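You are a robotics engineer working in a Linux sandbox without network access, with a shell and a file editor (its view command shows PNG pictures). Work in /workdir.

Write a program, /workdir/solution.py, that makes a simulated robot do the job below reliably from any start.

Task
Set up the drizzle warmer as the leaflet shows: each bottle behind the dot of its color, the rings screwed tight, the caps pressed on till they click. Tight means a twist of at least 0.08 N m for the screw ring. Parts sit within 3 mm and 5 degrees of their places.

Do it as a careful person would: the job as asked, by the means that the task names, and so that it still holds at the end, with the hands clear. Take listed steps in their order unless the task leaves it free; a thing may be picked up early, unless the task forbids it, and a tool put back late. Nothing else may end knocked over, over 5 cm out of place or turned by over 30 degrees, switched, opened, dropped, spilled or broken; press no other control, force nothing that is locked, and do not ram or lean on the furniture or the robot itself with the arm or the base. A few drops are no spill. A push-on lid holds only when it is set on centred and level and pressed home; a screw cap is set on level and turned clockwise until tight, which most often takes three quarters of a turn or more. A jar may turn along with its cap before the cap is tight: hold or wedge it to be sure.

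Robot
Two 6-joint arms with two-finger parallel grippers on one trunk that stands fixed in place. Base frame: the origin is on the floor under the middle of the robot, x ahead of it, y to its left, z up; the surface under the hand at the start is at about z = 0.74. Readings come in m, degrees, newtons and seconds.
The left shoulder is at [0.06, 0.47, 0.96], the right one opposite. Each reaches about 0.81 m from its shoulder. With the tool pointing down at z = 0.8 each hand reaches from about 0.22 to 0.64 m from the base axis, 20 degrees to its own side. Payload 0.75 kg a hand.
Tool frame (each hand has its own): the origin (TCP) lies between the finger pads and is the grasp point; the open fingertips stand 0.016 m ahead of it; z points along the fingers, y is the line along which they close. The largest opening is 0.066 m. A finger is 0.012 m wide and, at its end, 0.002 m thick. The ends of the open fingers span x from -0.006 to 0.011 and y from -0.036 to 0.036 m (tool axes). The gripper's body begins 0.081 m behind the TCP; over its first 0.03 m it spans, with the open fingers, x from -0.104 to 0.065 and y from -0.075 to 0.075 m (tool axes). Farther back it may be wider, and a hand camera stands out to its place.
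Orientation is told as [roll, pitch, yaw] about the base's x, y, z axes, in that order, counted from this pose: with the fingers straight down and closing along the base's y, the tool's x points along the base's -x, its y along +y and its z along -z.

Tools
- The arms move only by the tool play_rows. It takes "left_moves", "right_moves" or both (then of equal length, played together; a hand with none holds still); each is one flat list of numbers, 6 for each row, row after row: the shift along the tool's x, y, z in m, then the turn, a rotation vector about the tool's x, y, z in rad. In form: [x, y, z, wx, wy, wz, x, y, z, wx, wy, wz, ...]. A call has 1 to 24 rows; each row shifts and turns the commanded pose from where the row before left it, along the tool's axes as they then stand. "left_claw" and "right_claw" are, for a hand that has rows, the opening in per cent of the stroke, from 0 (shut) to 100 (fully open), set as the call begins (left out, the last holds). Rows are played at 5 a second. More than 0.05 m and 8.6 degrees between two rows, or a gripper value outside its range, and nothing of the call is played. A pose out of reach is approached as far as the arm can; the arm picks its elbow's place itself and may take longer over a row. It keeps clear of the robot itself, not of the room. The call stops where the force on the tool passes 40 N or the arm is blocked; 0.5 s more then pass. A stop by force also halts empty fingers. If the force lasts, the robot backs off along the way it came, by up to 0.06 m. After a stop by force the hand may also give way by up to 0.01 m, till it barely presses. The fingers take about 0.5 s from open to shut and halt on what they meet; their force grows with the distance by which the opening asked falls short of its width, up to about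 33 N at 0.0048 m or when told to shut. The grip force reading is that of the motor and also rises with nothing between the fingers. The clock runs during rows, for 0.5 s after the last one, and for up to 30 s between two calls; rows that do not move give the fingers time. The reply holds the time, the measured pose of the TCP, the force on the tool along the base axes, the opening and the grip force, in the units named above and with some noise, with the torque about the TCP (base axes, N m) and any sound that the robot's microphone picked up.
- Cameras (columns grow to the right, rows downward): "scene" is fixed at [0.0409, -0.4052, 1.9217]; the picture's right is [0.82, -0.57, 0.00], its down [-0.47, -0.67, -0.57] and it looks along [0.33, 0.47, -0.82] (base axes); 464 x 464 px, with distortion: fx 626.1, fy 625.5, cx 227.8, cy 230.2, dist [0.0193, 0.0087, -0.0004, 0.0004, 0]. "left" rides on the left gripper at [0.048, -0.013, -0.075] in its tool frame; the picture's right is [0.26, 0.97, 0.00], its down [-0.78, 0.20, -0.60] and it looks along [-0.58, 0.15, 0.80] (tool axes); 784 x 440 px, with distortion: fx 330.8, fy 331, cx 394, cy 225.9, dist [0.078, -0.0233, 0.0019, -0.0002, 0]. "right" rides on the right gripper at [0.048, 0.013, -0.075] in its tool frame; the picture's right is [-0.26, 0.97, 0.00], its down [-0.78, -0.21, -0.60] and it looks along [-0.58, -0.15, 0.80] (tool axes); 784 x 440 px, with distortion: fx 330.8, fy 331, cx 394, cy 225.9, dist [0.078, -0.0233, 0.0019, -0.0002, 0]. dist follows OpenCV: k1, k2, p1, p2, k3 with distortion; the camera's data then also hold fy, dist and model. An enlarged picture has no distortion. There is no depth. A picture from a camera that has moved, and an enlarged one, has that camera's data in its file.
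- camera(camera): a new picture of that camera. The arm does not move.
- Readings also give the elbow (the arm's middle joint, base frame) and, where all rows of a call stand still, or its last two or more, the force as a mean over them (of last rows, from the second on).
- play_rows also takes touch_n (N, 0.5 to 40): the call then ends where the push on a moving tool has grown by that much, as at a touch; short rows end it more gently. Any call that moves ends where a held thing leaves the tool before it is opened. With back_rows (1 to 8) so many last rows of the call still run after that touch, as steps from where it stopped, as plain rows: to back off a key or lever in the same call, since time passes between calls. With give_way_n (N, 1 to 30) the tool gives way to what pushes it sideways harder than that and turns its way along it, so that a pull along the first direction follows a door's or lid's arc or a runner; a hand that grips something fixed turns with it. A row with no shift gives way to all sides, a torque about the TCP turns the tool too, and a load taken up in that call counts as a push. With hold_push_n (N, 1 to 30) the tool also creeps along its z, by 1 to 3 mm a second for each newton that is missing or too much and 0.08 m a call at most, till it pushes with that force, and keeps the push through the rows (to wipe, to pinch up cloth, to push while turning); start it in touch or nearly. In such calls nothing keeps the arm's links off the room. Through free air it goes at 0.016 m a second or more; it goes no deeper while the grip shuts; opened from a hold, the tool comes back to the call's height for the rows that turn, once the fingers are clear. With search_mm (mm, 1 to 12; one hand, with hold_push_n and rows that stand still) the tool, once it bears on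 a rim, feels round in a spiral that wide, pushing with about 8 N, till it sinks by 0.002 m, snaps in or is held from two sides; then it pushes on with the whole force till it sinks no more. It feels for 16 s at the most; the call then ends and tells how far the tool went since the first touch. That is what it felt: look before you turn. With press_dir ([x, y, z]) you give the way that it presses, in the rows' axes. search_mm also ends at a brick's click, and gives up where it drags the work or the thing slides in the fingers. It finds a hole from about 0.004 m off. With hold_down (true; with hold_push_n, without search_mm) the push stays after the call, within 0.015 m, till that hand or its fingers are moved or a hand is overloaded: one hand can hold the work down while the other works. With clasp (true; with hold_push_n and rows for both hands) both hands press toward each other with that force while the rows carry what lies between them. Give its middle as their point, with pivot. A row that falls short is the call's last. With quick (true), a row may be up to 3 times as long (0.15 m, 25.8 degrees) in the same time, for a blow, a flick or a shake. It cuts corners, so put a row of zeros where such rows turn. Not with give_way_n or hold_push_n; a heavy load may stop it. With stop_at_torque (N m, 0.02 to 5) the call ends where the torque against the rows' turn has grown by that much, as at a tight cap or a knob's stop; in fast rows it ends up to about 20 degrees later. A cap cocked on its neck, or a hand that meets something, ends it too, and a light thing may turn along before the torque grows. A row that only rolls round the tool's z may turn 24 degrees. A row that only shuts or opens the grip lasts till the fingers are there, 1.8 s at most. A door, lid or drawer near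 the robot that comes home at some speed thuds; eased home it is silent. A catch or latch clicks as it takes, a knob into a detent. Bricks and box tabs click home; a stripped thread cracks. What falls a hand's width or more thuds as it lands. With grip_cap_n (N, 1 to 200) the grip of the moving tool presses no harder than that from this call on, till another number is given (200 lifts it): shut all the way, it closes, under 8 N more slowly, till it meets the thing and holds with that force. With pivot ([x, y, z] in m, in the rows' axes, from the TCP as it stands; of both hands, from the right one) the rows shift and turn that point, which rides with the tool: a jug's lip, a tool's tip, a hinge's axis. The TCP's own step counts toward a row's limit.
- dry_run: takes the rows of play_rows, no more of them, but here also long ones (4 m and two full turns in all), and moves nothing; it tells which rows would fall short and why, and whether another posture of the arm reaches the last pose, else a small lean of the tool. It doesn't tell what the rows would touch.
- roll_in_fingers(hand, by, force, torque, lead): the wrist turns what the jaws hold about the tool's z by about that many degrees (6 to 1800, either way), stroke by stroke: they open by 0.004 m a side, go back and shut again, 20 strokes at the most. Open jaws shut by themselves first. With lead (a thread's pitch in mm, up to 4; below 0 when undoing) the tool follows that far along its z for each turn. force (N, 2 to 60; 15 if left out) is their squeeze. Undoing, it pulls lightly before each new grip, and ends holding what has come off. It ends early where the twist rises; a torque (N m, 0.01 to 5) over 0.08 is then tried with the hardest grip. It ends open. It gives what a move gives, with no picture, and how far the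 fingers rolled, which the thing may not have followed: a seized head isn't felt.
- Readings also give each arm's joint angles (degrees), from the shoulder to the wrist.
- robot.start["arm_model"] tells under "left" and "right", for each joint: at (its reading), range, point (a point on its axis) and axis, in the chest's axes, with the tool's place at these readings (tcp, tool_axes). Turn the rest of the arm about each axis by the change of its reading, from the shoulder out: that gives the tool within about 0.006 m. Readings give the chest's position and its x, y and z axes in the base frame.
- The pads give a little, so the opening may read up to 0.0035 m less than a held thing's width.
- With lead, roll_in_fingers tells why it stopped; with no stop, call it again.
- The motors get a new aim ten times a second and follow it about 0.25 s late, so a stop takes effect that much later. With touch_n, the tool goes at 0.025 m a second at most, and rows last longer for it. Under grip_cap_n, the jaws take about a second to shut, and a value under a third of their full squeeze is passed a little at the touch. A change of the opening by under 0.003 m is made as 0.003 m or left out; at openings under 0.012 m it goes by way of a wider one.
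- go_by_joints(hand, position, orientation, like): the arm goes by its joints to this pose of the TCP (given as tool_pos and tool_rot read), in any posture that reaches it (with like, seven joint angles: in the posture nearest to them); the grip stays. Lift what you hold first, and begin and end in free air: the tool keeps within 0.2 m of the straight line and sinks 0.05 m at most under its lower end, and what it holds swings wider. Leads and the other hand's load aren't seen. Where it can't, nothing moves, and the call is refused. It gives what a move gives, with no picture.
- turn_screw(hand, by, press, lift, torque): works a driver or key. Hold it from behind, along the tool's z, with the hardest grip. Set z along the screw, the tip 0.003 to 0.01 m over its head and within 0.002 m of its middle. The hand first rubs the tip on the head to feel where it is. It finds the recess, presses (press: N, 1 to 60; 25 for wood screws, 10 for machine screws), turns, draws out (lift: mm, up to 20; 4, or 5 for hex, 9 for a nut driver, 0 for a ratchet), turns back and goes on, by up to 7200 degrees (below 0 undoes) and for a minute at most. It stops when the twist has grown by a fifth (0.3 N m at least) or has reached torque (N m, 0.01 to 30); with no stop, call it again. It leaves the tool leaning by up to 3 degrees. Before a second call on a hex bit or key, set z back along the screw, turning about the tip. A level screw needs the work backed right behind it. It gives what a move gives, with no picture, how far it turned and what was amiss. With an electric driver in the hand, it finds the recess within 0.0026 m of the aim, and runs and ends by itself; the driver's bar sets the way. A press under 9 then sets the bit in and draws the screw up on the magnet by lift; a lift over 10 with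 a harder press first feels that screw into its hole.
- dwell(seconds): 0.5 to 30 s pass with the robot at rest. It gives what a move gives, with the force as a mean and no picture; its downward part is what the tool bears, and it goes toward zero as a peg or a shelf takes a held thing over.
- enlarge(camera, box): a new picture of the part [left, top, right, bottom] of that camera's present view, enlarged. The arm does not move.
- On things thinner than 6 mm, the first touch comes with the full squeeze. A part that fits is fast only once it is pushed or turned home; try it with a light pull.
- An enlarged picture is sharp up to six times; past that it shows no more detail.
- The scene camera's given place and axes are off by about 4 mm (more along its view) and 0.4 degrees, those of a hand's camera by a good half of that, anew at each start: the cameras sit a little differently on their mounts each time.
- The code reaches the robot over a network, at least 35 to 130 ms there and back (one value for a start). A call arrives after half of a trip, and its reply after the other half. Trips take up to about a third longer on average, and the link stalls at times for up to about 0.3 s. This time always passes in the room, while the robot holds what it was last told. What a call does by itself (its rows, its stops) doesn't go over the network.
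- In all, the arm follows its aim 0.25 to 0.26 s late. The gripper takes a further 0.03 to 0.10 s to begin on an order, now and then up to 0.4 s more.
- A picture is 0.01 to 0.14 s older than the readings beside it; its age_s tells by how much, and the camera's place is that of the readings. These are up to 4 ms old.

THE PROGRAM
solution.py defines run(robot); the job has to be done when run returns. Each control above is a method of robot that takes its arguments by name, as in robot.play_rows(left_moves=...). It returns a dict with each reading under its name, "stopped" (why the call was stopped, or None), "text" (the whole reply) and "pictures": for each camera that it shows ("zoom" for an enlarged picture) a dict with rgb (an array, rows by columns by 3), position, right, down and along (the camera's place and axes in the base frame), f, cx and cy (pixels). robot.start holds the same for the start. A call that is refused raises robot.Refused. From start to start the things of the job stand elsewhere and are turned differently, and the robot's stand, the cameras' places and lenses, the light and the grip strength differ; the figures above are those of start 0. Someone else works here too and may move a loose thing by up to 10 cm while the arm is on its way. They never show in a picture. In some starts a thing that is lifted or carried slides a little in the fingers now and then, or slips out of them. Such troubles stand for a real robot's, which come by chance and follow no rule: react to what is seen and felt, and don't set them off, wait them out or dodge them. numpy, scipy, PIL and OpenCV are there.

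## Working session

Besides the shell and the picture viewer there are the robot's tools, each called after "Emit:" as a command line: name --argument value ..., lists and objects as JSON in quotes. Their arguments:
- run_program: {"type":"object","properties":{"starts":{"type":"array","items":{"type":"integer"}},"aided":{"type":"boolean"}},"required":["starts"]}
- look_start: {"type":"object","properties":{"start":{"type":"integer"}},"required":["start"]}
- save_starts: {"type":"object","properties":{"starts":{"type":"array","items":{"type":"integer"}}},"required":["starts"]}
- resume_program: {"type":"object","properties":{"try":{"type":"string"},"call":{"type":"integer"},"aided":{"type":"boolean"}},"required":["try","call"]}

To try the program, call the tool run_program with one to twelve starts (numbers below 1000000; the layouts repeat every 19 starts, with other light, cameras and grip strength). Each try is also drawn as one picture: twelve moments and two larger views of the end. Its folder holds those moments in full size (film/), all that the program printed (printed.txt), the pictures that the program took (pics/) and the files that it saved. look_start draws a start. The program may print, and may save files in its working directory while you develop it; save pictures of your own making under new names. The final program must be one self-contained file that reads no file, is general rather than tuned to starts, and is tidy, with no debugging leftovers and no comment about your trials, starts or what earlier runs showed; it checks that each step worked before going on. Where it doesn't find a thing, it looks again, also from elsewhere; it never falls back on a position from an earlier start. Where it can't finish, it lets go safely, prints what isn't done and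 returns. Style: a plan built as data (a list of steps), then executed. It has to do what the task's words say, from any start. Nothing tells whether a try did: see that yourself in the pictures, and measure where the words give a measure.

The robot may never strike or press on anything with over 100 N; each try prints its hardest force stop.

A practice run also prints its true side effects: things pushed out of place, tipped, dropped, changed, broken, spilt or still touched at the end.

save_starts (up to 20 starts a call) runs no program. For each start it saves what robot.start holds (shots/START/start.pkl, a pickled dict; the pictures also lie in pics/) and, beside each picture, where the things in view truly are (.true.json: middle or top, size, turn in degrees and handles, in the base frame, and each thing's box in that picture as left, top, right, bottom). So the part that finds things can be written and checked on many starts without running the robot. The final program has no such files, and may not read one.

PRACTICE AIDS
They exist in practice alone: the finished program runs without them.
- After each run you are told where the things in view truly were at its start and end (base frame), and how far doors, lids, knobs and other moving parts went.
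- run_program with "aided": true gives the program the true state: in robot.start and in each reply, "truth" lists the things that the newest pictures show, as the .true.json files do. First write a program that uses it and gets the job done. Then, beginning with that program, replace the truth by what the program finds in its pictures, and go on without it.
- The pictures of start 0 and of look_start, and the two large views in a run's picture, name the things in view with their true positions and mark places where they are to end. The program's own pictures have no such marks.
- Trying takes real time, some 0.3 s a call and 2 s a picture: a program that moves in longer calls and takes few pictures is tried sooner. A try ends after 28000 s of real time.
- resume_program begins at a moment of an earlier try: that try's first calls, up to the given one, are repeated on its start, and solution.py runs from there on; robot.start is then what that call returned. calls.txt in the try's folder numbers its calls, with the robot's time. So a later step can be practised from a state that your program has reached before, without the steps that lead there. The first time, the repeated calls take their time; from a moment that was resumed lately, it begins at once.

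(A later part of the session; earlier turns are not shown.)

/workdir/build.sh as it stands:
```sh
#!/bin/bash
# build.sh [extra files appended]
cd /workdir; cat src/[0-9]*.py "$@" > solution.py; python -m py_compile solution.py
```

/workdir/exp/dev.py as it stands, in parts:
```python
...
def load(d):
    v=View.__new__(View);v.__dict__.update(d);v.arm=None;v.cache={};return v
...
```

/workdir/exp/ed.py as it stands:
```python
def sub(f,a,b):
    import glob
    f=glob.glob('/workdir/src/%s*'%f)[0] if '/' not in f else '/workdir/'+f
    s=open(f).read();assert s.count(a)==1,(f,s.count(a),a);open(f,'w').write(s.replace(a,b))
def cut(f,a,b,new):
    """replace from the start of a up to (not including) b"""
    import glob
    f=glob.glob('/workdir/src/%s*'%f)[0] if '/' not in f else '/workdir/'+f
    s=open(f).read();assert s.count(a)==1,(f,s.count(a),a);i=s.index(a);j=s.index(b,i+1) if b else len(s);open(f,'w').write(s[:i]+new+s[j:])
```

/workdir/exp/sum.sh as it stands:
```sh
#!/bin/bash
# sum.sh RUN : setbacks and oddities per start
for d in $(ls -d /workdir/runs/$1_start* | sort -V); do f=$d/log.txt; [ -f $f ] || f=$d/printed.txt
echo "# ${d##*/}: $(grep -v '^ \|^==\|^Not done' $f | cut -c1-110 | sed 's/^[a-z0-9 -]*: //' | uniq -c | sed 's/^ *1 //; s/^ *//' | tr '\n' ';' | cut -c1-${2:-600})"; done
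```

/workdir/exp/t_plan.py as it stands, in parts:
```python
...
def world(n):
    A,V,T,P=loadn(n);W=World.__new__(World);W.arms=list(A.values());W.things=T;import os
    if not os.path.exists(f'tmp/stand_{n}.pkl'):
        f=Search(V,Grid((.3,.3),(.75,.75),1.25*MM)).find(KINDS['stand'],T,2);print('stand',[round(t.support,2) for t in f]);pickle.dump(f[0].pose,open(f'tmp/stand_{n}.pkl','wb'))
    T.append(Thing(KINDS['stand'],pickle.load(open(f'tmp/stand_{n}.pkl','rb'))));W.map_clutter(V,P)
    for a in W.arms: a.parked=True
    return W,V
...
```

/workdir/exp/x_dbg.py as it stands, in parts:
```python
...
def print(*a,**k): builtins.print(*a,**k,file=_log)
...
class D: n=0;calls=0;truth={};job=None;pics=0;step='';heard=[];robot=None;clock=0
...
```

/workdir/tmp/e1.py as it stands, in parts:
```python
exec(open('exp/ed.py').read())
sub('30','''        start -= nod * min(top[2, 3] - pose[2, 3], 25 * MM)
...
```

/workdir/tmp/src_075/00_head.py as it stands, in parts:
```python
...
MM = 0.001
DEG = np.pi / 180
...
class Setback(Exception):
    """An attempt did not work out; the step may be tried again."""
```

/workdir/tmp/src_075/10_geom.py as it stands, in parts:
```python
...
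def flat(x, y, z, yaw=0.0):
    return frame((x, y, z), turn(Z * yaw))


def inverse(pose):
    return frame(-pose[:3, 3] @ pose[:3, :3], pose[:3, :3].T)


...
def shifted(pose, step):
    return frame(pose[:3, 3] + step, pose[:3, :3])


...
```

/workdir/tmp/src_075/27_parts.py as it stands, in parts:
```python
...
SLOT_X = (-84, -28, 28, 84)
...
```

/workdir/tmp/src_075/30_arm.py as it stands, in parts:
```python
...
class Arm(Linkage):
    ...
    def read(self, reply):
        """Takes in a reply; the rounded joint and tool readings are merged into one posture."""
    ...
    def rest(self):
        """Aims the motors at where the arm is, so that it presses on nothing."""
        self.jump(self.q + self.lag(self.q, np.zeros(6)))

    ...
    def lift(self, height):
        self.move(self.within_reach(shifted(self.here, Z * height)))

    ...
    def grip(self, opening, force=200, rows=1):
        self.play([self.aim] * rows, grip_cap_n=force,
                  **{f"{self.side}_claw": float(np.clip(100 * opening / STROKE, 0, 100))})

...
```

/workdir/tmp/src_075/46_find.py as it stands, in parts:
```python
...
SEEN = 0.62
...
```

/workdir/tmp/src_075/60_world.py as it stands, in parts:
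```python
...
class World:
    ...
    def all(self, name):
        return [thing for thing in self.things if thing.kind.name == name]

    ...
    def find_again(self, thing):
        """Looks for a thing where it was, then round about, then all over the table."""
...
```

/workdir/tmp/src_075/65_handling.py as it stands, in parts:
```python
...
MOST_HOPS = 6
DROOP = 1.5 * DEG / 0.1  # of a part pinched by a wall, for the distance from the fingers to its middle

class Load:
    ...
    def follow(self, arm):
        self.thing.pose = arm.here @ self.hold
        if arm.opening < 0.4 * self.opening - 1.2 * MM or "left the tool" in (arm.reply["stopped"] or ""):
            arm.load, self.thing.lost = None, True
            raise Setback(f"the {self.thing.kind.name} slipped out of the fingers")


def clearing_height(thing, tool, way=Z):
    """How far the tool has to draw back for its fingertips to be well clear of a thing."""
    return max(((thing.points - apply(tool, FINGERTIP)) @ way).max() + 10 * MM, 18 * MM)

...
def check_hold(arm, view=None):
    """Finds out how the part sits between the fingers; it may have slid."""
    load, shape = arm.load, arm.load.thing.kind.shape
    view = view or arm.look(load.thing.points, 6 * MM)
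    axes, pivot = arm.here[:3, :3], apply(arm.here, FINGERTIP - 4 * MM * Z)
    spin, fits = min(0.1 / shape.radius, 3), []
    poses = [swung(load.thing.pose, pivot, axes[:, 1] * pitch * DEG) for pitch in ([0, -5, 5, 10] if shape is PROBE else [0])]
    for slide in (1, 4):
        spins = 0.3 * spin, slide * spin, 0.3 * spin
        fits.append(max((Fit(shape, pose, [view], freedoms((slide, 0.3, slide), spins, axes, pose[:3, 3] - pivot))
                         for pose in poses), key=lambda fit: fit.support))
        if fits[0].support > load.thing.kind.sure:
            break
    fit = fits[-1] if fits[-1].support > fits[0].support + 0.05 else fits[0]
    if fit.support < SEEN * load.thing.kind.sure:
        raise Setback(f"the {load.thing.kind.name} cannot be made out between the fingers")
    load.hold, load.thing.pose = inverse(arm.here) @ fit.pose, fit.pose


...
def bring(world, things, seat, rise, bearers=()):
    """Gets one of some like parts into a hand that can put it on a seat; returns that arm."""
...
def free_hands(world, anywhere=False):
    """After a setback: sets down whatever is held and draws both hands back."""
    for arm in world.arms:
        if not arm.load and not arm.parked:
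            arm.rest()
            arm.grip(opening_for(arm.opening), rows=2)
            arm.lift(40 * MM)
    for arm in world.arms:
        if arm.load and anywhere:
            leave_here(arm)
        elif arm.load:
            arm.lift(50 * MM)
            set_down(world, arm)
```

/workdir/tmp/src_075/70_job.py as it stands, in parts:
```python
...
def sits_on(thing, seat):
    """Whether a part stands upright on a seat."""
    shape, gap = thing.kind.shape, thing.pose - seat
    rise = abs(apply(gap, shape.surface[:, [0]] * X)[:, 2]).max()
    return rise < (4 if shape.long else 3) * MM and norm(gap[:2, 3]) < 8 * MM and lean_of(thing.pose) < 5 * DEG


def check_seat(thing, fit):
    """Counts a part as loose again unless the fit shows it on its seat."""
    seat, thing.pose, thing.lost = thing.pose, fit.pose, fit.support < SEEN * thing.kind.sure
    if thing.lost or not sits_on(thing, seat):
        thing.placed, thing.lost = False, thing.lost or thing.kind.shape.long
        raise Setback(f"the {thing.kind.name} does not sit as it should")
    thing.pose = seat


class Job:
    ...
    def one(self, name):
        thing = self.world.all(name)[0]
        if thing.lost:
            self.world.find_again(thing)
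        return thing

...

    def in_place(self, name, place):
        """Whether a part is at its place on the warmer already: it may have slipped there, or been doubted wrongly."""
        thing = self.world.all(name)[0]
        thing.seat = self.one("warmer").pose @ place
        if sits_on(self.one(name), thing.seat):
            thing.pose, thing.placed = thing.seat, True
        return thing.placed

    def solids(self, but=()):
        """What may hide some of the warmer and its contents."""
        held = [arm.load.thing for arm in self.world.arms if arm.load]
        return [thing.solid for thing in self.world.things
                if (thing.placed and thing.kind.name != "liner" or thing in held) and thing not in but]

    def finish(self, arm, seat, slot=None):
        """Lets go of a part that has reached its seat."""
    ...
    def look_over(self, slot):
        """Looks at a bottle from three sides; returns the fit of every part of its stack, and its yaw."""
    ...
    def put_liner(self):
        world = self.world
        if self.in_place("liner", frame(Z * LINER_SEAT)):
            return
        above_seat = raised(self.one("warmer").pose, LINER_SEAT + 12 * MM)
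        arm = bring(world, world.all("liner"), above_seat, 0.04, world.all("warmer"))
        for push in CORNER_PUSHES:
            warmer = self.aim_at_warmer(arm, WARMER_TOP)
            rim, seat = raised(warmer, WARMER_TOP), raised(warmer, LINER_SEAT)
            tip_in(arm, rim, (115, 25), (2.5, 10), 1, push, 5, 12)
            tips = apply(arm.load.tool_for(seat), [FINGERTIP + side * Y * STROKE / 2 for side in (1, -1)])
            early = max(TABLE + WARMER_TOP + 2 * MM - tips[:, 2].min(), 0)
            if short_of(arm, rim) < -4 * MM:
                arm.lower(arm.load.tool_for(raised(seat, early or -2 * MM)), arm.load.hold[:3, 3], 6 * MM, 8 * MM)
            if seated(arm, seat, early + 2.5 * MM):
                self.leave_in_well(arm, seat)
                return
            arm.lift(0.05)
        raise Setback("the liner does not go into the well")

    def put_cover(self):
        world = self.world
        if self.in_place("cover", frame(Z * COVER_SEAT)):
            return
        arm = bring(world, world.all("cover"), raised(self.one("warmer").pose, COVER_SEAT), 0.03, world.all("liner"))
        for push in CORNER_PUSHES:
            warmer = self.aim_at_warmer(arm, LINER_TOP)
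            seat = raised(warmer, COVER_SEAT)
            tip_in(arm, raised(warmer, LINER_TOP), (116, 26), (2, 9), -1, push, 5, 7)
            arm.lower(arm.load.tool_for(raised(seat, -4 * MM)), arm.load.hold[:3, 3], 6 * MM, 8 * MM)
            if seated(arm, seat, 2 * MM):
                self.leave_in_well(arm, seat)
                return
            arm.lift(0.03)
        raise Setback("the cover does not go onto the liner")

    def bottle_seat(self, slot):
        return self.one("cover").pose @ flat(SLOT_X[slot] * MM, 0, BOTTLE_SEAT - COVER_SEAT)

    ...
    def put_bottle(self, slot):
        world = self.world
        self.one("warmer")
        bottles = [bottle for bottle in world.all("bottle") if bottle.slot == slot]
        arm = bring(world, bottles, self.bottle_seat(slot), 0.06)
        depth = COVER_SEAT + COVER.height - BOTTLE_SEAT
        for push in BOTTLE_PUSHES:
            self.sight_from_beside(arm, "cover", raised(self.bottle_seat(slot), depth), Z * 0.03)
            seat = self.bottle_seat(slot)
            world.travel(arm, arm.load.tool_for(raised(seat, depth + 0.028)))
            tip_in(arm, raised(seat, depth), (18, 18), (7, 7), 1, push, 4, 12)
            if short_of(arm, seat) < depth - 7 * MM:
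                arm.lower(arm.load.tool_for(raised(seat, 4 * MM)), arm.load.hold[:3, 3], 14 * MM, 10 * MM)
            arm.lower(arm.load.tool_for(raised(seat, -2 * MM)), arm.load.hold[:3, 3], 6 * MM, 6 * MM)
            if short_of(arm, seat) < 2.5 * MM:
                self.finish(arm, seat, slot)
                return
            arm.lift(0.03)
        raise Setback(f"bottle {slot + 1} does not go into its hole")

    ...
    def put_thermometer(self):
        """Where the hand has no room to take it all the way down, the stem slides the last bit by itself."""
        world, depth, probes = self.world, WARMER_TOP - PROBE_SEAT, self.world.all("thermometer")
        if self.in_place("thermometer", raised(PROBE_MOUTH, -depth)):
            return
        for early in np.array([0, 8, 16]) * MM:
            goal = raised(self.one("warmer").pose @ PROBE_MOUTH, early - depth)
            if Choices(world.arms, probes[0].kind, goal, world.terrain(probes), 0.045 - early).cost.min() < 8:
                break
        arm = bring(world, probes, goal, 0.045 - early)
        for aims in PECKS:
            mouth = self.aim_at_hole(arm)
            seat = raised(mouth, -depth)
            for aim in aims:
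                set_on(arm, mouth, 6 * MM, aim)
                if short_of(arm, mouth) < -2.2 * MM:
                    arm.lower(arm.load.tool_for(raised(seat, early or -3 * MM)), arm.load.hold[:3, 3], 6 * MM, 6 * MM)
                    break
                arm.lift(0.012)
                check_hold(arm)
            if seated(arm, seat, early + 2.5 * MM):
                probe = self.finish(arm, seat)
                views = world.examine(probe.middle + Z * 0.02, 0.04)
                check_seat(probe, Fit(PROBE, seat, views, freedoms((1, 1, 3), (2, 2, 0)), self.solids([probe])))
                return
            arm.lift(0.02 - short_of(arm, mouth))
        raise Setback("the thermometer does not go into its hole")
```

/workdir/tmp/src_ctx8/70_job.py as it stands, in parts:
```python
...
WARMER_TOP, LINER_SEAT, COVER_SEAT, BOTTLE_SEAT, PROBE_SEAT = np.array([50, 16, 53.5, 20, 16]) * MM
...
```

```bash
cd /workdir && python - <<'E'
exec(open('exp/ed.py').read())
sub('65','''DROOP = 1.5 * DEG / 0.1''','''SLIDE = 15 * MM  # of a part that the fingers catch again where it is thinner
DROOP = 1.5 * DEG / 0.1''')
sub('65','''            raise Setback(f"the {self.thing.kind.name} slipped out of the fingers")
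''','''            raise Setback(f"the {self.thing.kind.name} slipped out of the fingers")
        if arm.opening < self.opening - 4 * MM:
            self.thing.pose = shifted(self.thing.pose, -Z * SLIDE)
            self.hold, self.opening = inverse(arm.here) @ self.thing.pose, arm.opening
            raise Setback(f"the {self.thing.kind.name} slid down between the fingers")
''')
sub('65','''        if fits[0].support > load.thing.kind.sure:
''','''        if fits[0].support > max(load.thing.kind.sure, 0.6):
''')
sub('65','''        elif arm.load:
            arm.lift(50 * MM)''','''        elif arm.load:
            arm.rest()
            arm.lift(50 * MM)''')
sub('70','''def check_seat(thing, fit):''','''def check_seat(thing, fit, least=SEEN):''')
sub('70','''fit.pose, fit.support < SEEN * thing.kind.sure''','''fit.pose, fit.support < least * thing.kind.sure''')
cut('70','    def in_place(self, name, place):','    def solids(','''    def in_place(self, thing, place):
        """Whether a part is at its place on the warmer already: it may have slipped there, or been doubted wrongly."""
        thing.seat = self.one("warmer").pose @ place
        if thing.lost:
            self.world.find_again(thing)
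        if sits_on(thing, thing.seat):
            thing.pose, thing.placed = thing.seat, True
        return thing.placed

''')
sub('70','self.in_place("liner", ','self.in_place(world.all("liner")[0], ')
sub('70','self.in_place("cover", ','self.in_place(world.all("cover")[0], ')
sub('70','self.in_place("thermometer", ','self.in_place(probes[0], ')
sub('70','''        self.one("warmer")
        bottles = [bottle for bottle in world.all("bottle") if bottle.slot == slot]
        arm = bring(world, bottles, self.bottle_seat(slot), 0.06)
''','''        bottle = self.stacks[slot]["bottle"] = next(bottle for bottle in world.all("bottle") if bottle.slot == slot)
        if self.in_place(bottle, flat(SLOT_X[slot] * MM, 0, BOTTLE_SEAT)):
            return
        arm = bring(world, [bottle], self.bottle_seat(slot), 0.06)
''')
sub('70','''                self.finish(arm, seat, slot)
                return
            arm.lift(0.03)
        raise Setback(f"bottle {slot''','''                check_seat(self.finish(arm, seat), self.look_over(slot)[0]["bottle"], least=1)
                return
            arm.lift(0.03)
        raise Setback(f"bottle {slot''')
E
cat > exp/x_r.py <<'E'
_wo=work_off
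def work_off(job,plan): return _wo(job,plan[:9])
D.limit=1100
E
./build.sh exp/x_dbg.py exp/x_r.py; ls tmp/heavy.lock; sed -n '/^def sits_on/,/^def check_seat/p' src/70_job.py
```

```text
tmp/heavy.lock
def sits_on(thing, seat):
    """Whether a part stands upright on a seat."""
    shape, gap = thing.kind.shape, thing.pose - seat
    rise = abs(apply(gap, shape.surface[:, [0]] * X)[:, 2]).max()
    return rise < (4 if shape.long else 3) * MM and norm(gap[:2, 3]) < 8 * MM and lean_of(thing.pose) < 5 * DEG


def check_seat(thing, fit, least=SEEN):
```

Emit:
run_program --starts '[399,414,115,34,132,413,402,124]'

```text
start 399: the program ran to its end; ended at 484 s after 414 calls; force stops 0; side effects: none; picture: runs/076_start399/film.png
truly, at the start (base frame, m): drizzle warmer middle [0.534, 0.28, 0.765], turned -90.0 degrees; warmer liner middle [0.406, 0.298, 0.763], turned 91.0 degrees; warmer cover middle [0.308, 0.291, 0.746], turned -91.0 degrees; pink candy bottle middle [0.397, 0.502, 0.795], turned -53.0 degrees; piping nozzle middle [0.581, -0.103, 0.756], turned -163.0 degrees; white candy bottle middle [0.336, 0.449, 0.795], turned 175.0 degrees; piping nozzle middle [0.366, -0.089, 0.756], turned -1.0 degrees; chocolate bottle middle [0.438, 0.562, 0.795], turned -93.0 degrees; piping nozzle middle [0.635, 0.34, 0.756], turned 118.0 degrees; blue candy bottle middle [0.306, 0.578, 0.795], turned -100.0 degrees; piping nozzle middle [0.311, 0.139, 0.756], turned 145.0 degrees; candy thermometer middle [0.43, 0.65, 0.749], turned 52.0 degrees; screw ring middle [0.393, 0.077, 0.747], turned -114.0 degrees; tip cap middle [0.414, -0.004, 0.749], turned -55.0 degrees; screw ring middle [0.389, 0.142, 0.747], turned -68.0 degrees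; tip cap middle [0.295, -0.022, 0.749], turned -92.0 degrees
truly, at the end (base frame, m): drizzle warmer middle [0.532, 0.281, 0.765], turned -90.0 degrees; warmer liner middle [0.546, 0.28, 0.779], turned 90.0 degrees; warmer cover middle [0.546, 0.28, 0.8], turned -90.0 degrees; pink candy bottle middle [0.547, 0.364, 0.815], turned -90.0 degrees; piping nozzle middle [0.581, -0.103, 0.756], turned -163.0 degrees; white candy bottle middle [0.546, 0.308, 0.815], turned 180.0 degrees; piping nozzle middle [0.366, -0.089, 0.756], turned -1.0 degrees; chocolate bottle middle [0.545, 0.252, 0.815], turned -88.0 degrees; piping nozzle middle [0.635, 0.34, 0.756], turned 118.0 degrees; blue candy bottle middle [0.547, 0.195, 0.815], turned -179.0 degrees; piping nozzle middle [0.311, 0.139, 0.756], turned 145.0 degrees; candy thermometer middle [0.43, 0.65, 0.749], turned 52.0 degrees; screw ring middle [0.393, 0.077, 0.747], turned -114.0 degrees; tip cap middle [0.414, -0.004, 0.749], turned -55.0 degrees; screw ring middle [0.389, 0.142, 0.747], turned -68.0 degrees; tip cap middle [0.295, -0.022, 0.749], turned -92.0 degrees
The warmer is set up.

start 414: the program ran to its end; ended at 510 s after 432 calls; force stops 0; side effects: none; picture: runs/076_start414/film.png
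truly, at the start (base frame, m): drizzle warmer middle [0.62, 0.199, 0.765], turned -80.0 degrees; warmer liner middle [0.477, 0.127, 0.763], turned -80.0 degrees; warmer cover middle [0.386, 0.117, 0.746], turned -90.0 degrees; pink candy bottle middle [0.494, 0.369, 0.795], turned -79.0 degrees; piping nozzle middle [0.572, -0.194, 0.756], turned 138.0 degrees; white candy bottle middle [0.342, 0.339, 0.795], turned -23.0 degrees; piping nozzle middle [0.586, -0.04, 0.756], turned -52.0 degrees; chocolate bottle middle [0.494, 0.519, 0.795], turned -119.0 degrees; piping nozzle middle [0.394, -0.032, 0.756], turned 96.0 degrees; blue candy bottle middle [0.36, 0.478, 0.795], turned -52.0 degrees; piping nozzle middle [0.363, -0.21, 0.756], turned 8.0 degrees; candy thermometer middle [0.688, 0.469, 0.749], turned 65.0 degrees; screw ring middle [0.371, -0.1, 0.747], turned -68.0 degrees; tip cap middle [0.456, -0.112, 0.749], turned -89.0 degrees; screw ring middle [0.455, -0.059, 0.747], turned -97.0 degrees; tip cap middle [0.498, -0.208, 0.749], turned -101.0 degrees
truly, at the end (base frame, m): drizzle warmer middle [0.619, 0.199, 0.765], turned -80.0 degrees; warmer liner middle [0.633, 0.201, 0.779], turned -80.0 degrees; warmer cover middle [0.633, 0.201, 0.8], turned -80.0 degrees; pink candy bottle middle [0.619, 0.284, 0.815], turned -80.0 degrees; piping nozzle middle [0.572, -0.194, 0.756], turned 138.0 degrees; white candy bottle middle [0.629, 0.228, 0.815], turned 11.0 degrees; piping nozzle middle [0.586, -0.04, 0.756], turned -52.0 degrees; chocolate bottle middle [0.639, 0.173, 0.815], turned -170.0 degrees; piping nozzle middle [0.394, -0.032, 0.756], turned 96.0 degrees; blue candy bottle middle [0.648, 0.119, 0.815], turned -170.0 degrees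; piping nozzle middle [0.363, -0.21, 0.756], turned 8.0 degrees; candy thermometer middle [0.688, 0.469, 0.749], turned 65.0 degrees; screw ring middle [0.371, -0.1, 0.747], turned -68.0 degrees; tip cap middle [0.456, -0.112, 0.749], turned -89.0 degrees; screw ring middle [0.455, -0.059, 0.747], turned -97.0 degrees; tip cap middle [0.498, -0.208, 0.749], turned -101.0 degrees
The warmer is set up.

start 115: the program ran to its end; ended at 453 s after 392 calls; force stops 0; side effects: none; picture: runs/076_start115/film.png
truly, at the start (base frame, m): drizzle warmer middle [0.51, 0.149, 0.765], turned -88.0 degrees; warmer liner middle [0.372, 0.159, 0.763], turned -96.0 degrees; warmer cover middle [0.271, 0.209, 0.746], turned -96.0 degrees; pink candy bottle middle [0.472, 0.351, 0.795], turned -108.0 degrees; piping nozzle middle [0.468, -0.203, 0.756], turned 176.0 degrees; white candy bottle middle [0.34, 0.375, 0.795], turned -75.0 degrees; piping nozzle middle [0.383, -0.192, 0.756], turned 160.0 degrees; chocolate bottle middle [0.422, 0.469, 0.795], turned -71.0 degrees; piping nozzle middle [0.231, -0.075, 0.756], turned -128.0 degrees; blue candy bottle middle [0.246, 0.475, 0.795], turned -81.0 degrees; piping nozzle middle [0.392, -0.02, 0.756], turned -103.0 degrees; candy thermometer middle [0.396, 0.54, 0.749], turned -129.0 degrees; screw ring middle [0.3, -0.038, 0.747], turned -67.0 degrees; tip cap middle [0.35, -0.051, 0.749], turned -113.0 degrees; screw ring middle [0.272, 0.026, 0.747], turned 178.0 degrees; tip cap middle [0.382, -0.086, 0.749], turned -82.0 degrees
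truly, at the end (base frame, m): drizzle warmer middle [0.509, 0.15, 0.765], turned -88.0 degrees; warmer liner middle [0.523, 0.15, 0.779], turned -88.0 degrees; warmer cover middle [0.522, 0.149, 0.8], turned -88.0 degrees; piping nozzle middle [0.468, -0.203, 0.756], turned 176.0 degrees; white candy bottle middle [0.522, 0.178, 0.815], turned -88.0 degrees; piping nozzle middle [0.383, -0.192, 0.756], turned 160.0 degrees; chocolate bottle middle [0.523, 0.122, 0.815], turned -88.0 degrees; piping nozzle middle [0.231, -0.075, 0.756], turned -128.0 degrees; blue candy bottle middle [0.526, 0.065, 0.815], turned -176.0 degrees; piping nozzle middle [0.392, -0.02, 0.756], turned -103.0 degrees; candy thermometer middle [0.396, 0.54, 0.749], turned -129.0 degrees; screw ring middle [0.3, -0.038, 0.747], turned -67.0 degrees; screw ring middle [0.272, 0.026, 0.747], turned 178.0 degrees; tip cap middle [0.382, -0.086, 0.749], turned -82.0 degrees; screw ring middle [0.548, -0.044, 0.747], turned -103.0 degrees; tip cap middle [0.342, -0.102, 0.747], turned -77.0 degrees
The warmer is set up.

start 34: the program ran to its end; ended at 509 s after 416 calls; force stops 0; side effects: none; picture: runs/076_start34/film.png
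truly, at the start (base frame, m): drizzle warmer middle [0.62, 0.199, 0.765], turned -80.0 degrees; warmer liner middle [0.477, 0.127, 0.763], turned -80.0 degrees; warmer cover middle [0.386, 0.117, 0.746], turned -90.0 degrees; pink candy bottle middle [0.494, 0.369, 0.795], turned -79.0 degrees; piping nozzle middle [0.572, -0.194, 0.756], turned 138.0 degrees; white candy bottle middle [0.342, 0.339, 0.795], turned -23.0 degrees; piping nozzle middle [0.586, -0.04, 0.756], turned -52.0 degrees; chocolate bottle middle [0.494, 0.519, 0.795], turned -119.0 degrees; piping nozzle middle [0.394, -0.032, 0.756], turned 96.0 degrees; blue candy bottle middle [0.36, 0.478, 0.795], turned -52.0 degrees; piping nozzle middle [0.363, -0.21, 0.756], turned 8.0 degrees; candy thermometer middle [0.688, 0.469, 0.749], turned 65.0 degrees; screw ring middle [0.371, -0.1, 0.747], turned -68.0 degrees; tip cap middle [0.456, -0.112, 0.749], turned -89.0 degrees; screw ring middle [0.455, -0.059, 0.747], turned -97.0 degrees; tip cap middle [0.498, -0.208, 0.749], turned -101.0 degrees
truly, at the end (base frame, m): drizzle warmer middle [0.62, 0.199, 0.765], turned -80.0 degrees; warmer liner middle [0.634, 0.2, 0.779], turned -80.0 degrees; warmer cover middle [0.635, 0.2, 0.8], turned -80.0 degrees; pink candy bottle middle [0.62, 0.283, 0.815], turned -80.0 degrees; piping nozzle middle [0.572, -0.194, 0.756], turned 138.0 degrees; white candy bottle middle [0.629, 0.228, 0.815], turned 10.0 degrees; piping nozzle middle [0.586, -0.04, 0.756], turned -52.0 degrees; chocolate bottle middle [0.639, 0.172, 0.815], turned -168.0 degrees; piping nozzle middle [0.394, -0.032, 0.756], turned 96.0 degrees; blue candy bottle middle [0.649, 0.116, 0.815], turned -172.0 degrees; piping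 nozzle middle [0.363, -0.21, 0.756], turned 8.0 degrees; candy thermometer middle [0.688, 0.469, 0.749], turned 65.0 degrees; screw ring middle [0.371, -0.1, 0.747], turned -68.0 degrees; tip cap middle [0.456, -0.112, 0.749], turned -89.0 degrees; screw ring middle [0.455, -0.059, 0.747], turned -97.0 degrees; tip cap middle [0.498, -0.208, 0.749], turned -101.0 degrees
The warmer is set up.

start 132: the program ran to its end; ended at 432 s after 377 calls; force stops 0; side effects: none; picture: runs/076_start132/film.png
truly, at the start (base frame, m): drizzle warmer middle [0.524, 0.22, 0.765], turned -94.0 degrees; warmer liner middle [0.403, 0.234, 0.763], turned -92.0 degrees; warmer cover middle [0.308, 0.229, 0.746], turned -88.0 degrees; pink candy bottle middle [0.447, 0.409, 0.795], turned 87.0 degrees; piping nozzle middle [0.372, 0.023, 0.756], turned -7.0 degrees; white candy bottle middle [0.377, 0.419, 0.795], turned -94.0 degrees; piping nozzle middle [0.589, -0.051, 0.756], turned -97.0 degrees; chocolate bottle middle [0.437, 0.485, 0.795], turned -98.0 degrees; piping nozzle middle [0.341, -0.153, 0.756], turned -136.0 degrees; blue candy bottle middle [0.39, 0.567, 0.795], turned -112.0 degrees; piping nozzle middle [0.43, 0.017, 0.756], turned -31.0 degrees; candy thermometer middle [0.299, 0.434, 0.749], turned -168.0 degrees; screw ring middle [0.318, 0.001, 0.747], turned -91.0 degrees; tip cap middle [0.324, -0.067, 0.749], turned -118.0 degrees; screw ring middle [0.416, -0.041, 0.747], turned -82.0 degrees; tip cap middle [0.514, -0.132, 0.749], turned -88.0 degrees
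truly, at the end (base frame, m): drizzle warmer middle [0.523, 0.221, 0.765], turned -94.0 degrees; warmer liner middle [0.537, 0.219, 0.779], turned -94.0 degrees; warmer cover middle [0.536, 0.219, 0.8], turned -94.0 degrees; pink candy bottle middle [0.542, 0.303, 0.815], turned 85.0 degrees; piping nozzle middle [0.372, 0.023, 0.756], turned -7.0 degrees; white candy bottle middle [0.538, 0.247, 0.815], turned -94.0 degrees; piping nozzle middle [0.589, -0.051, 0.756], turned -97.0 degrees; chocolate bottle middle [0.534, 0.191, 0.815], turned -92.0 degrees; piping nozzle middle [0.341, -0.153, 0.756], turned -136.0 degrees; blue candy bottle middle [0.529, 0.135, 0.815], turned 175.0 degrees; piping nozzle middle [0.43, 0.017, 0.756], turned -31.0 degrees; candy thermometer middle [0.299, 0.434, 0.749], turned -168.0 degrees; screw ring middle [0.318, 0.001, 0.747], turned -91.0 degrees; tip cap middle [0.324, -0.067, 0.749], turned -118.0 degrees; screw ring middle [0.416, -0.041, 0.747], turned -82.0 degrees; tip cap middle [0.514, -0.132, 0.749], turned -88.0 degrees
The warmer is set up.

start 413: the program ran to its end; ended at 526 s after 429 calls; force stops 0; side effects: none; picture: runs/076_start413/film.png
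truly, at the start (base frame, m): drizzle warmer middle [0.471, 0.181, 0.765], turned -92.0 degrees; warmer liner middle [0.365, 0.082, 0.763], turned -88.0 degrees; warmer cover middle [0.276, 0.181, 0.746], turned -82.0 degrees; pink candy bottle middle [0.378, 0.404, 0.795], turned -99.0 degrees; piping nozzle middle [0.589, -0.204, 0.756], turned 5.0 degrees; white candy bottle middle [0.281, 0.348, 0.795], turned -88.0 degrees; piping nozzle middle [0.301, -0.001, 0.756], turned -71.0 degrees; chocolate bottle middle [0.5, 0.515, 0.795], turned -103.0 degrees; piping nozzle middle [0.573, 0.106, 0.756], turned 102.0 degrees; blue candy bottle middle [0.295, 0.493, 0.795], turned -87.0 degrees; piping nozzle middle [0.599, 0.244, 0.756], turned 168.0 degrees; candy thermometer middle [0.582, 0.382, 0.749], turned -173.0 degrees; screw ring middle [0.271, -0.066, 0.747], turned -71.0 degrees; tip cap middle [0.265, -0.147, 0.749], turned -128.0 degrees; screw ring middle [0.352, -0.11, 0.747], turned -121.0 degrees; tip cap middle [0.298, -0.112, 0.747], turned 1.0 degrees
truly, at the end (base frame, m): drizzle warmer middle [0.471, 0.181, 0.765], turned -92.0 degrees; warmer liner middle [0.484, 0.18, 0.779], turned -92.0 degrees; warmer cover middle [0.483, 0.18, 0.8], turned -92.0 degrees; pink candy bottle middle [0.487, 0.264, 0.815], turned -92.0 degrees; piping nozzle middle [0.589, -0.204, 0.756], turned 5.0 degrees; white candy bottle middle [0.485, 0.208, 0.815], turned -93.0 degrees; piping nozzle middle [0.301, -0.001, 0.756], turned -71.0 degrees; chocolate bottle middle [0.483, 0.152, 0.815], turned 179.0 degrees; piping nozzle middle [0.334, 0.153, 0.756], turned -129.0 degrees; blue candy bottle middle [0.48, 0.096, 0.815], turned -92.0 degrees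; piping nozzle middle [0.599, 0.244, 0.756], turned 168.0 degrees; candy thermometer middle [0.582, 0.382, 0.749], turned -173.0 degrees; screw ring middle [0.271, -0.066, 0.747], turned -71.0 degrees; tip cap middle [0.265, -0.147, 0.749], turned -128.0 degrees; screw ring middle [0.352, -0.11, 0.747], turned -121.0 degrees; tip cap middle [0.298, -0.112, 0.747], turned 1.0 degrees
The warmer is set up.

start 402: the program ran to its end; ended at 477 s after 403 calls; force stops 0; side effects: none; picture: runs/076_start402/film.png
truly, at the start (base frame, m): drizzle warmer middle [0.504, 0.161, 0.765], turned -87.0 degrees; warmer liner middle [0.34, 0.18, 0.763], turned -90.0 degrees; warmer cover middle [0.258, 0.206, 0.746], turned -89.0 degrees; pink candy bottle middle [0.363, 0.337, 0.795], turned -97.0 degrees; piping nozzle middle [0.623, -0.107, 0.756], turned -135.0 degrees; white candy bottle middle [0.369, 0.402, 0.795], turned -102.0 degrees; piping nozzle middle [0.556, -0.162, 0.756], turned 92.0 degrees; chocolate bottle middle [0.265, 0.396, 0.795], turned -123.0 degrees; piping nozzle middle [0.263, -0.194, 0.756], turned 126.0 degrees; blue candy bottle middle [0.288, 0.514, 0.795], turned -74.0 degrees; piping nozzle middle [0.308, 0.019, 0.756], turned -26.0 degrees; candy thermometer middle [0.498, 0.51, 0.749], turned 142.0 degrees; screw ring middle [0.266, -0.106, 0.747], turned -88.0 degrees; tip cap middle [0.36, -0.108, 0.749], turned -81.0 degrees; screw ring middle [0.315, -0.045, 0.747], turned -79.0 degrees; tip cap middle [0.461, -0.049, 0.749], turned -82.0 degrees
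truly, at the end (base frame, m): drizzle warmer middle [0.503, 0.162, 0.765], turned -87.0 degrees; warmer liner middle [0.518, 0.162, 0.779], turned -87.0 degrees; warmer cover middle [0.518, 0.161, 0.8], turned 93.0 degrees; pink candy bottle middle [0.513, 0.245, 0.815], turned -87.0 degrees; piping nozzle middle [0.623, -0.107, 0.756], turned -135.0 degrees; white candy bottle middle [0.516, 0.19, 0.815], turned -87.0 degrees; piping nozzle middle [0.556, -0.162, 0.756], turned 92.0 degrees; chocolate bottle middle [0.519, 0.134, 0.815], turned -177.0 degrees; piping nozzle middle [0.263, -0.194, 0.756], turned 126.0 degrees; blue candy bottle middle [0.522, 0.078, 0.815], turned -86.0 degrees; piping nozzle middle [0.308, 0.019, 0.756], turned -26.0 degrees; candy thermometer middle [0.498, 0.51, 0.749], turned 142.0 degrees; screw ring middle [0.266, -0.106, 0.747], turned -88.0 degrees; tip cap middle [0.36, -0.108, 0.749], turned -81.0 degrees; screw ring middle [0.315, -0.045, 0.747], turned -79.0 degrees; tip cap middle [0.461, -0.049, 0.749], turned -82.0 degrees
The warmer is set up.

start 124: the program ran to its end; ended at 467 s after 400 calls; force stops 0; side effects: none; picture: runs/076_start124/film.png
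truly, at the start (base frame, m): drizzle warmer middle [0.506, 0.204, 0.765], turned -97.0 degrees; warmer liner middle [0.385, 0.156, 0.763], turned -91.0 degrees; warmer cover middle [0.272, 0.163, 0.746], turned -96.0 degrees; pink candy bottle middle [0.394, 0.387, 0.795], turned -83.0 degrees; piping nozzle middle [0.543, 0.015, 0.756], turned -164.0 degrees; white candy bottle middle [0.385, 0.326, 0.795], turned -104.0 degrees; piping nozzle middle [0.464, -0.212, 0.756], turned -166.0 degrees; chocolate bottle middle [0.476, 0.496, 0.795], turned -85.0 degrees; piping nozzle middle [0.331, -0.027, 0.756], turned 95.0 degrees; blue candy bottle middle [0.322, 0.479, 0.795], turned 30.0 degrees; piping nozzle middle [0.395, -0.033, 0.756], turned 66.0 degrees; candy thermometer middle [0.295, 0.345, 0.749], turned 170.0 degrees; screw ring middle [0.261, -0.107, 0.747], turned -89.0 degrees; tip cap middle [0.397, -0.222, 0.749], turned -99.0 degrees; screw ring middle [0.337, -0.095, 0.747], turned -96.0 degrees; tip cap middle [0.414, -0.106, 0.749], turned -102.0 degrees
truly, at the end (base frame, m): drizzle warmer middle [0.505, 0.204, 0.765], turned -97.0 degrees; warmer liner middle [0.519, 0.202, 0.779], turned -97.0 degrees; warmer cover middle [0.519, 0.202, 0.8], turned -97.0 degrees; pink candy bottle middle [0.529, 0.285, 0.815], turned -97.0 degrees; piping nozzle middle [0.543, 0.015, 0.756], turned -164.0 degrees; white candy bottle middle [0.522, 0.23, 0.815], turned -97.0 degrees; chocolate bottle middle [0.516, 0.174, 0.815], turned -96.0 degrees; piping nozzle middle [0.331, -0.027, 0.756], turned 95.0 degrees; blue candy bottle middle [0.508, 0.118, 0.815], turned -102.0 degrees; piping nozzle middle [0.395, -0.033, 0.756], turned 66.0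 degrees; candy thermometer middle [0.295, 0.345, 0.749], turned 170.0 degrees; screw ring middle [0.261, -0.107, 0.747], turned -89.0 degrees; tip cap middle [0.397, -0.222, 0.749], turned -99.0 degrees; screw ring middle [0.337, -0.095, 0.747], turned -96.0 degrees; tip cap middle [0.414, -0.106, 0.749], turned -102.0 degrees; screw ring middle [0.555, -0.116, 0.747], turned -108.0 degrees
The warmer is set up.
```

```bash
cd /workdir; bash exp/sum.sh 076; python exp/odd.py 076; python - <<'E'
import re,glob,numpy as np
for f in sorted(glob.glob('runs/076*/log.txt')):
    prev='';v=[]
    for l in open(f):
        m=re.match(r'\s+(f\d+) look_over bottle sup (\S+) sh \S+ d (.*)',l)
        if m and 'look_over bottle' not in prev: v.append(m[2]+m[3].split(']')[0]+']')
        prev=l
    print(f,v)
E
awk '/^== 7/,0' runs/076_start399/log.txt | cut -c1-150 | grep -v look_over
```

```text
# 076_start34: The warmer is set up.;calls 416 clock 509.1 real 664;
# 076_start115: The warmer is set up.;calls 392 clock 453.2 real 569;
# 076_start124: the bottle slipped out of the fingers;The warmer is set up.;calls 400 clock 467.1 real 724;
# 076_start132: The warmer is set up.;calls 377 clock 432.1 real 656;
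# 076_start399: The warmer is set up.;calls 414 clock 483.8 real 789;
# 076_start402: The warmer is set up.;calls 403 clock 476.8 real 541;
# 076_start413: the liner is not where it was;The warmer is set up.;calls 429 clock 525.5 real 536;
# 076_start414: The warmer is set up.;calls 432 clock 510.1 real 855;
# start34 3:tip_in#2; 7:yaw 4.3 of -80.7
# start115 
# start124 8:! 323 left stopped in row 3 (left hand): the held thing left; 8:yaw -5.5 of -96.4
# start132 
# start399 
# start402 
# start413 2:f1 take liner 0.59 [-10,-1,0] [0,0,0]
# start414 
runs/076_start115/log.txt ['0.59[-0.1 -0.1 -0.7]', '0.57[-0.2 -0.3 -0.7]', '0.66[ 0.8 -1.0 -0.6]', '0.73[ 1.3 -0.1 -0.6]']
runs/076_start124/log.txt ['0.58[-0.5 -0.7 -0.3]', '0.53[-0.3 -0.6 -0.5]', '0.56[ 0.4 -0.1 -0.2]', '0.58[-0.0  0.8 -0.2]']
runs/076_start132/log.txt ['0.53[-0.8 -0.4 -0.6]', '0.58[ 0.1 -0.6 -0.6]', '0.53[ 0.1 -0.1 -0.8]', '0.49[-0.1  0.9  0.0]']
runs/076_start34/log.txt ['0.67[ 1.4  0.1 -0.5]', '0.67[ 1.4 -0.1 -0.5]', '0.64[-0.3  0.8 -0.8]', '0.70[ 2.0 -0.7 -0.0]']
runs/076_start399/log.txt ['0.62[-0.6 -0.7 -0.5]', '0.57[-0.8 -0.1 -0.5]', '0.67[-0.2  0.2 -0.4]', '0.63[ 1.3 -0.7 -0.5]']
runs/076_start402/log.txt ['0.56[-0.6 -0.7 -0.2]', '0.67[-1.7  0.4 -0.7]', '0.64[ 0.5 -0.7 -0.5]', '0.68[ 0.2  1.2 -0.3]']
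runs/076_start413/log.txt ['0.63[ 0.9  0.1 -0.5]', '0.54[-0.8  0.3 -0.3]', '0.61[-0.4  0.9 -0.4]', '0.59[ 0.1  0.2 -0.1]']
runs/076_start414/log.txt ['0.62[ 0.5 -0.1 -0.3]', '0.61[-0.7  1.0 -0.1]', '0.61[ 1.6 -1.1 -0.7]', '0.67[ 0.9  1.4 -0.4]']
== 7 bottle behind dot 3 call 299 t 353 cpu 81 mem 257
  take bottle left [ 438.7  563.5  795.0] lean 0 pitch 0  cost 0.0 -> seat call 299
    f25 take bottle sup 0.75 sh 1.00 d [-0.4  0.1 -0.1] [ 0.0  0.0 -3.0]
    took 21.9 off [-0.3  0.0 -0.3]
    f26 check_hold bottle sup 0.68 sh 0.90 d [ 1.8  0.3 -0.9] [-0.0 -0.6 -0.4]
    f27 sight cover sup 0.85 sh 0.56 d [-0.6 -0.1 -0.1] [ 0.0  0.0 -0.1]
    tip_in [ -0.5   1.1 -12.8] [ 0.1  0.3  0.0] F [-16.1   7.7  -1.1]
    lower miss [-1.2  0.7 -0.4] F [ 4.1 -1.9  4.8]
    lower miss [-1.2  0.1 -0.8] F [ 9.8 -3.9 12.6]
    yaw 1.8 of -89.9
== 8 bottle behind dot 4 call 353 t 413 cpu 84 mem 242
  take bottle left [ 306.9  580.1  794.9] lean 0 pitch 7  cost 0.2 -> seat call 353
    f32 take bottle sup 0.69 sh 0.99 d [ 0.0 -0.1 -0.2] [ 0.0  0.0 -2.1]
    took 22.2 off [-0.0  0.0 -0.9]
    f33 check_hold bottle sup 0.77 sh 0.92 d [ 0.0 -0.8  0.2] [-0.6  0.0  0.1]
    f34 sight cover sup 0.83 sh 0.38 d [-0.3 -0.3  0.0] [ 0.0  0.0 -0.1]
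    settle left [ 0.4 -1.1 -0.1]
    tip_in [  0.7   0.8 -12.9] [ 0.0 -0.0  0.2] F [ 1.9 -2.2  3.6]
    lower miss [ 0.2  0.2 -0.3] F [ 2.1 -0.4  4.1]
    lower miss [-0.5  0.7 -1.6] F [  0.3   0.6  10.3]
    yaw -0.6 of -90.1
The warmer is set up.
calls 414 clock 483.8 real 789
```

```bash
cd /workdir && cat > exp/x_r.py <<'E'
_wo=work_off
def work_off(job,plan): return _wo(job,plan[:9])
D.limit=1300
_lift=Arm.lift;_done=set()
def lift(a,h):
    if a.load and a.load.thing.kind.name=='bottle' and a.load.thing.slot not in _done:
        s=a.load.thing.slot;_done.add(s);load,a.load=a.load,None
        a.grip(32*MM,rows=2);_lift(a,(14+s)*MM);a.grip(0,rows=4);a.load=load;print('    regripped %.1f'%(a.opening/MM));h=5*MM
    _lift(a,h)
Arm.lift=lift
_cs=check_seat;_doubt=set()
def check_seat(thing,fit,least=SEEN):
    if thing.kind.name=='bottle' and thing.slot==1 and not _doubt: _doubt.add(1);fit.support=0.3
    return _cs(thing,fit,least)
E
./build.sh exp/x_dbg.py exp/x_r.py
```

```text
(no output)
```

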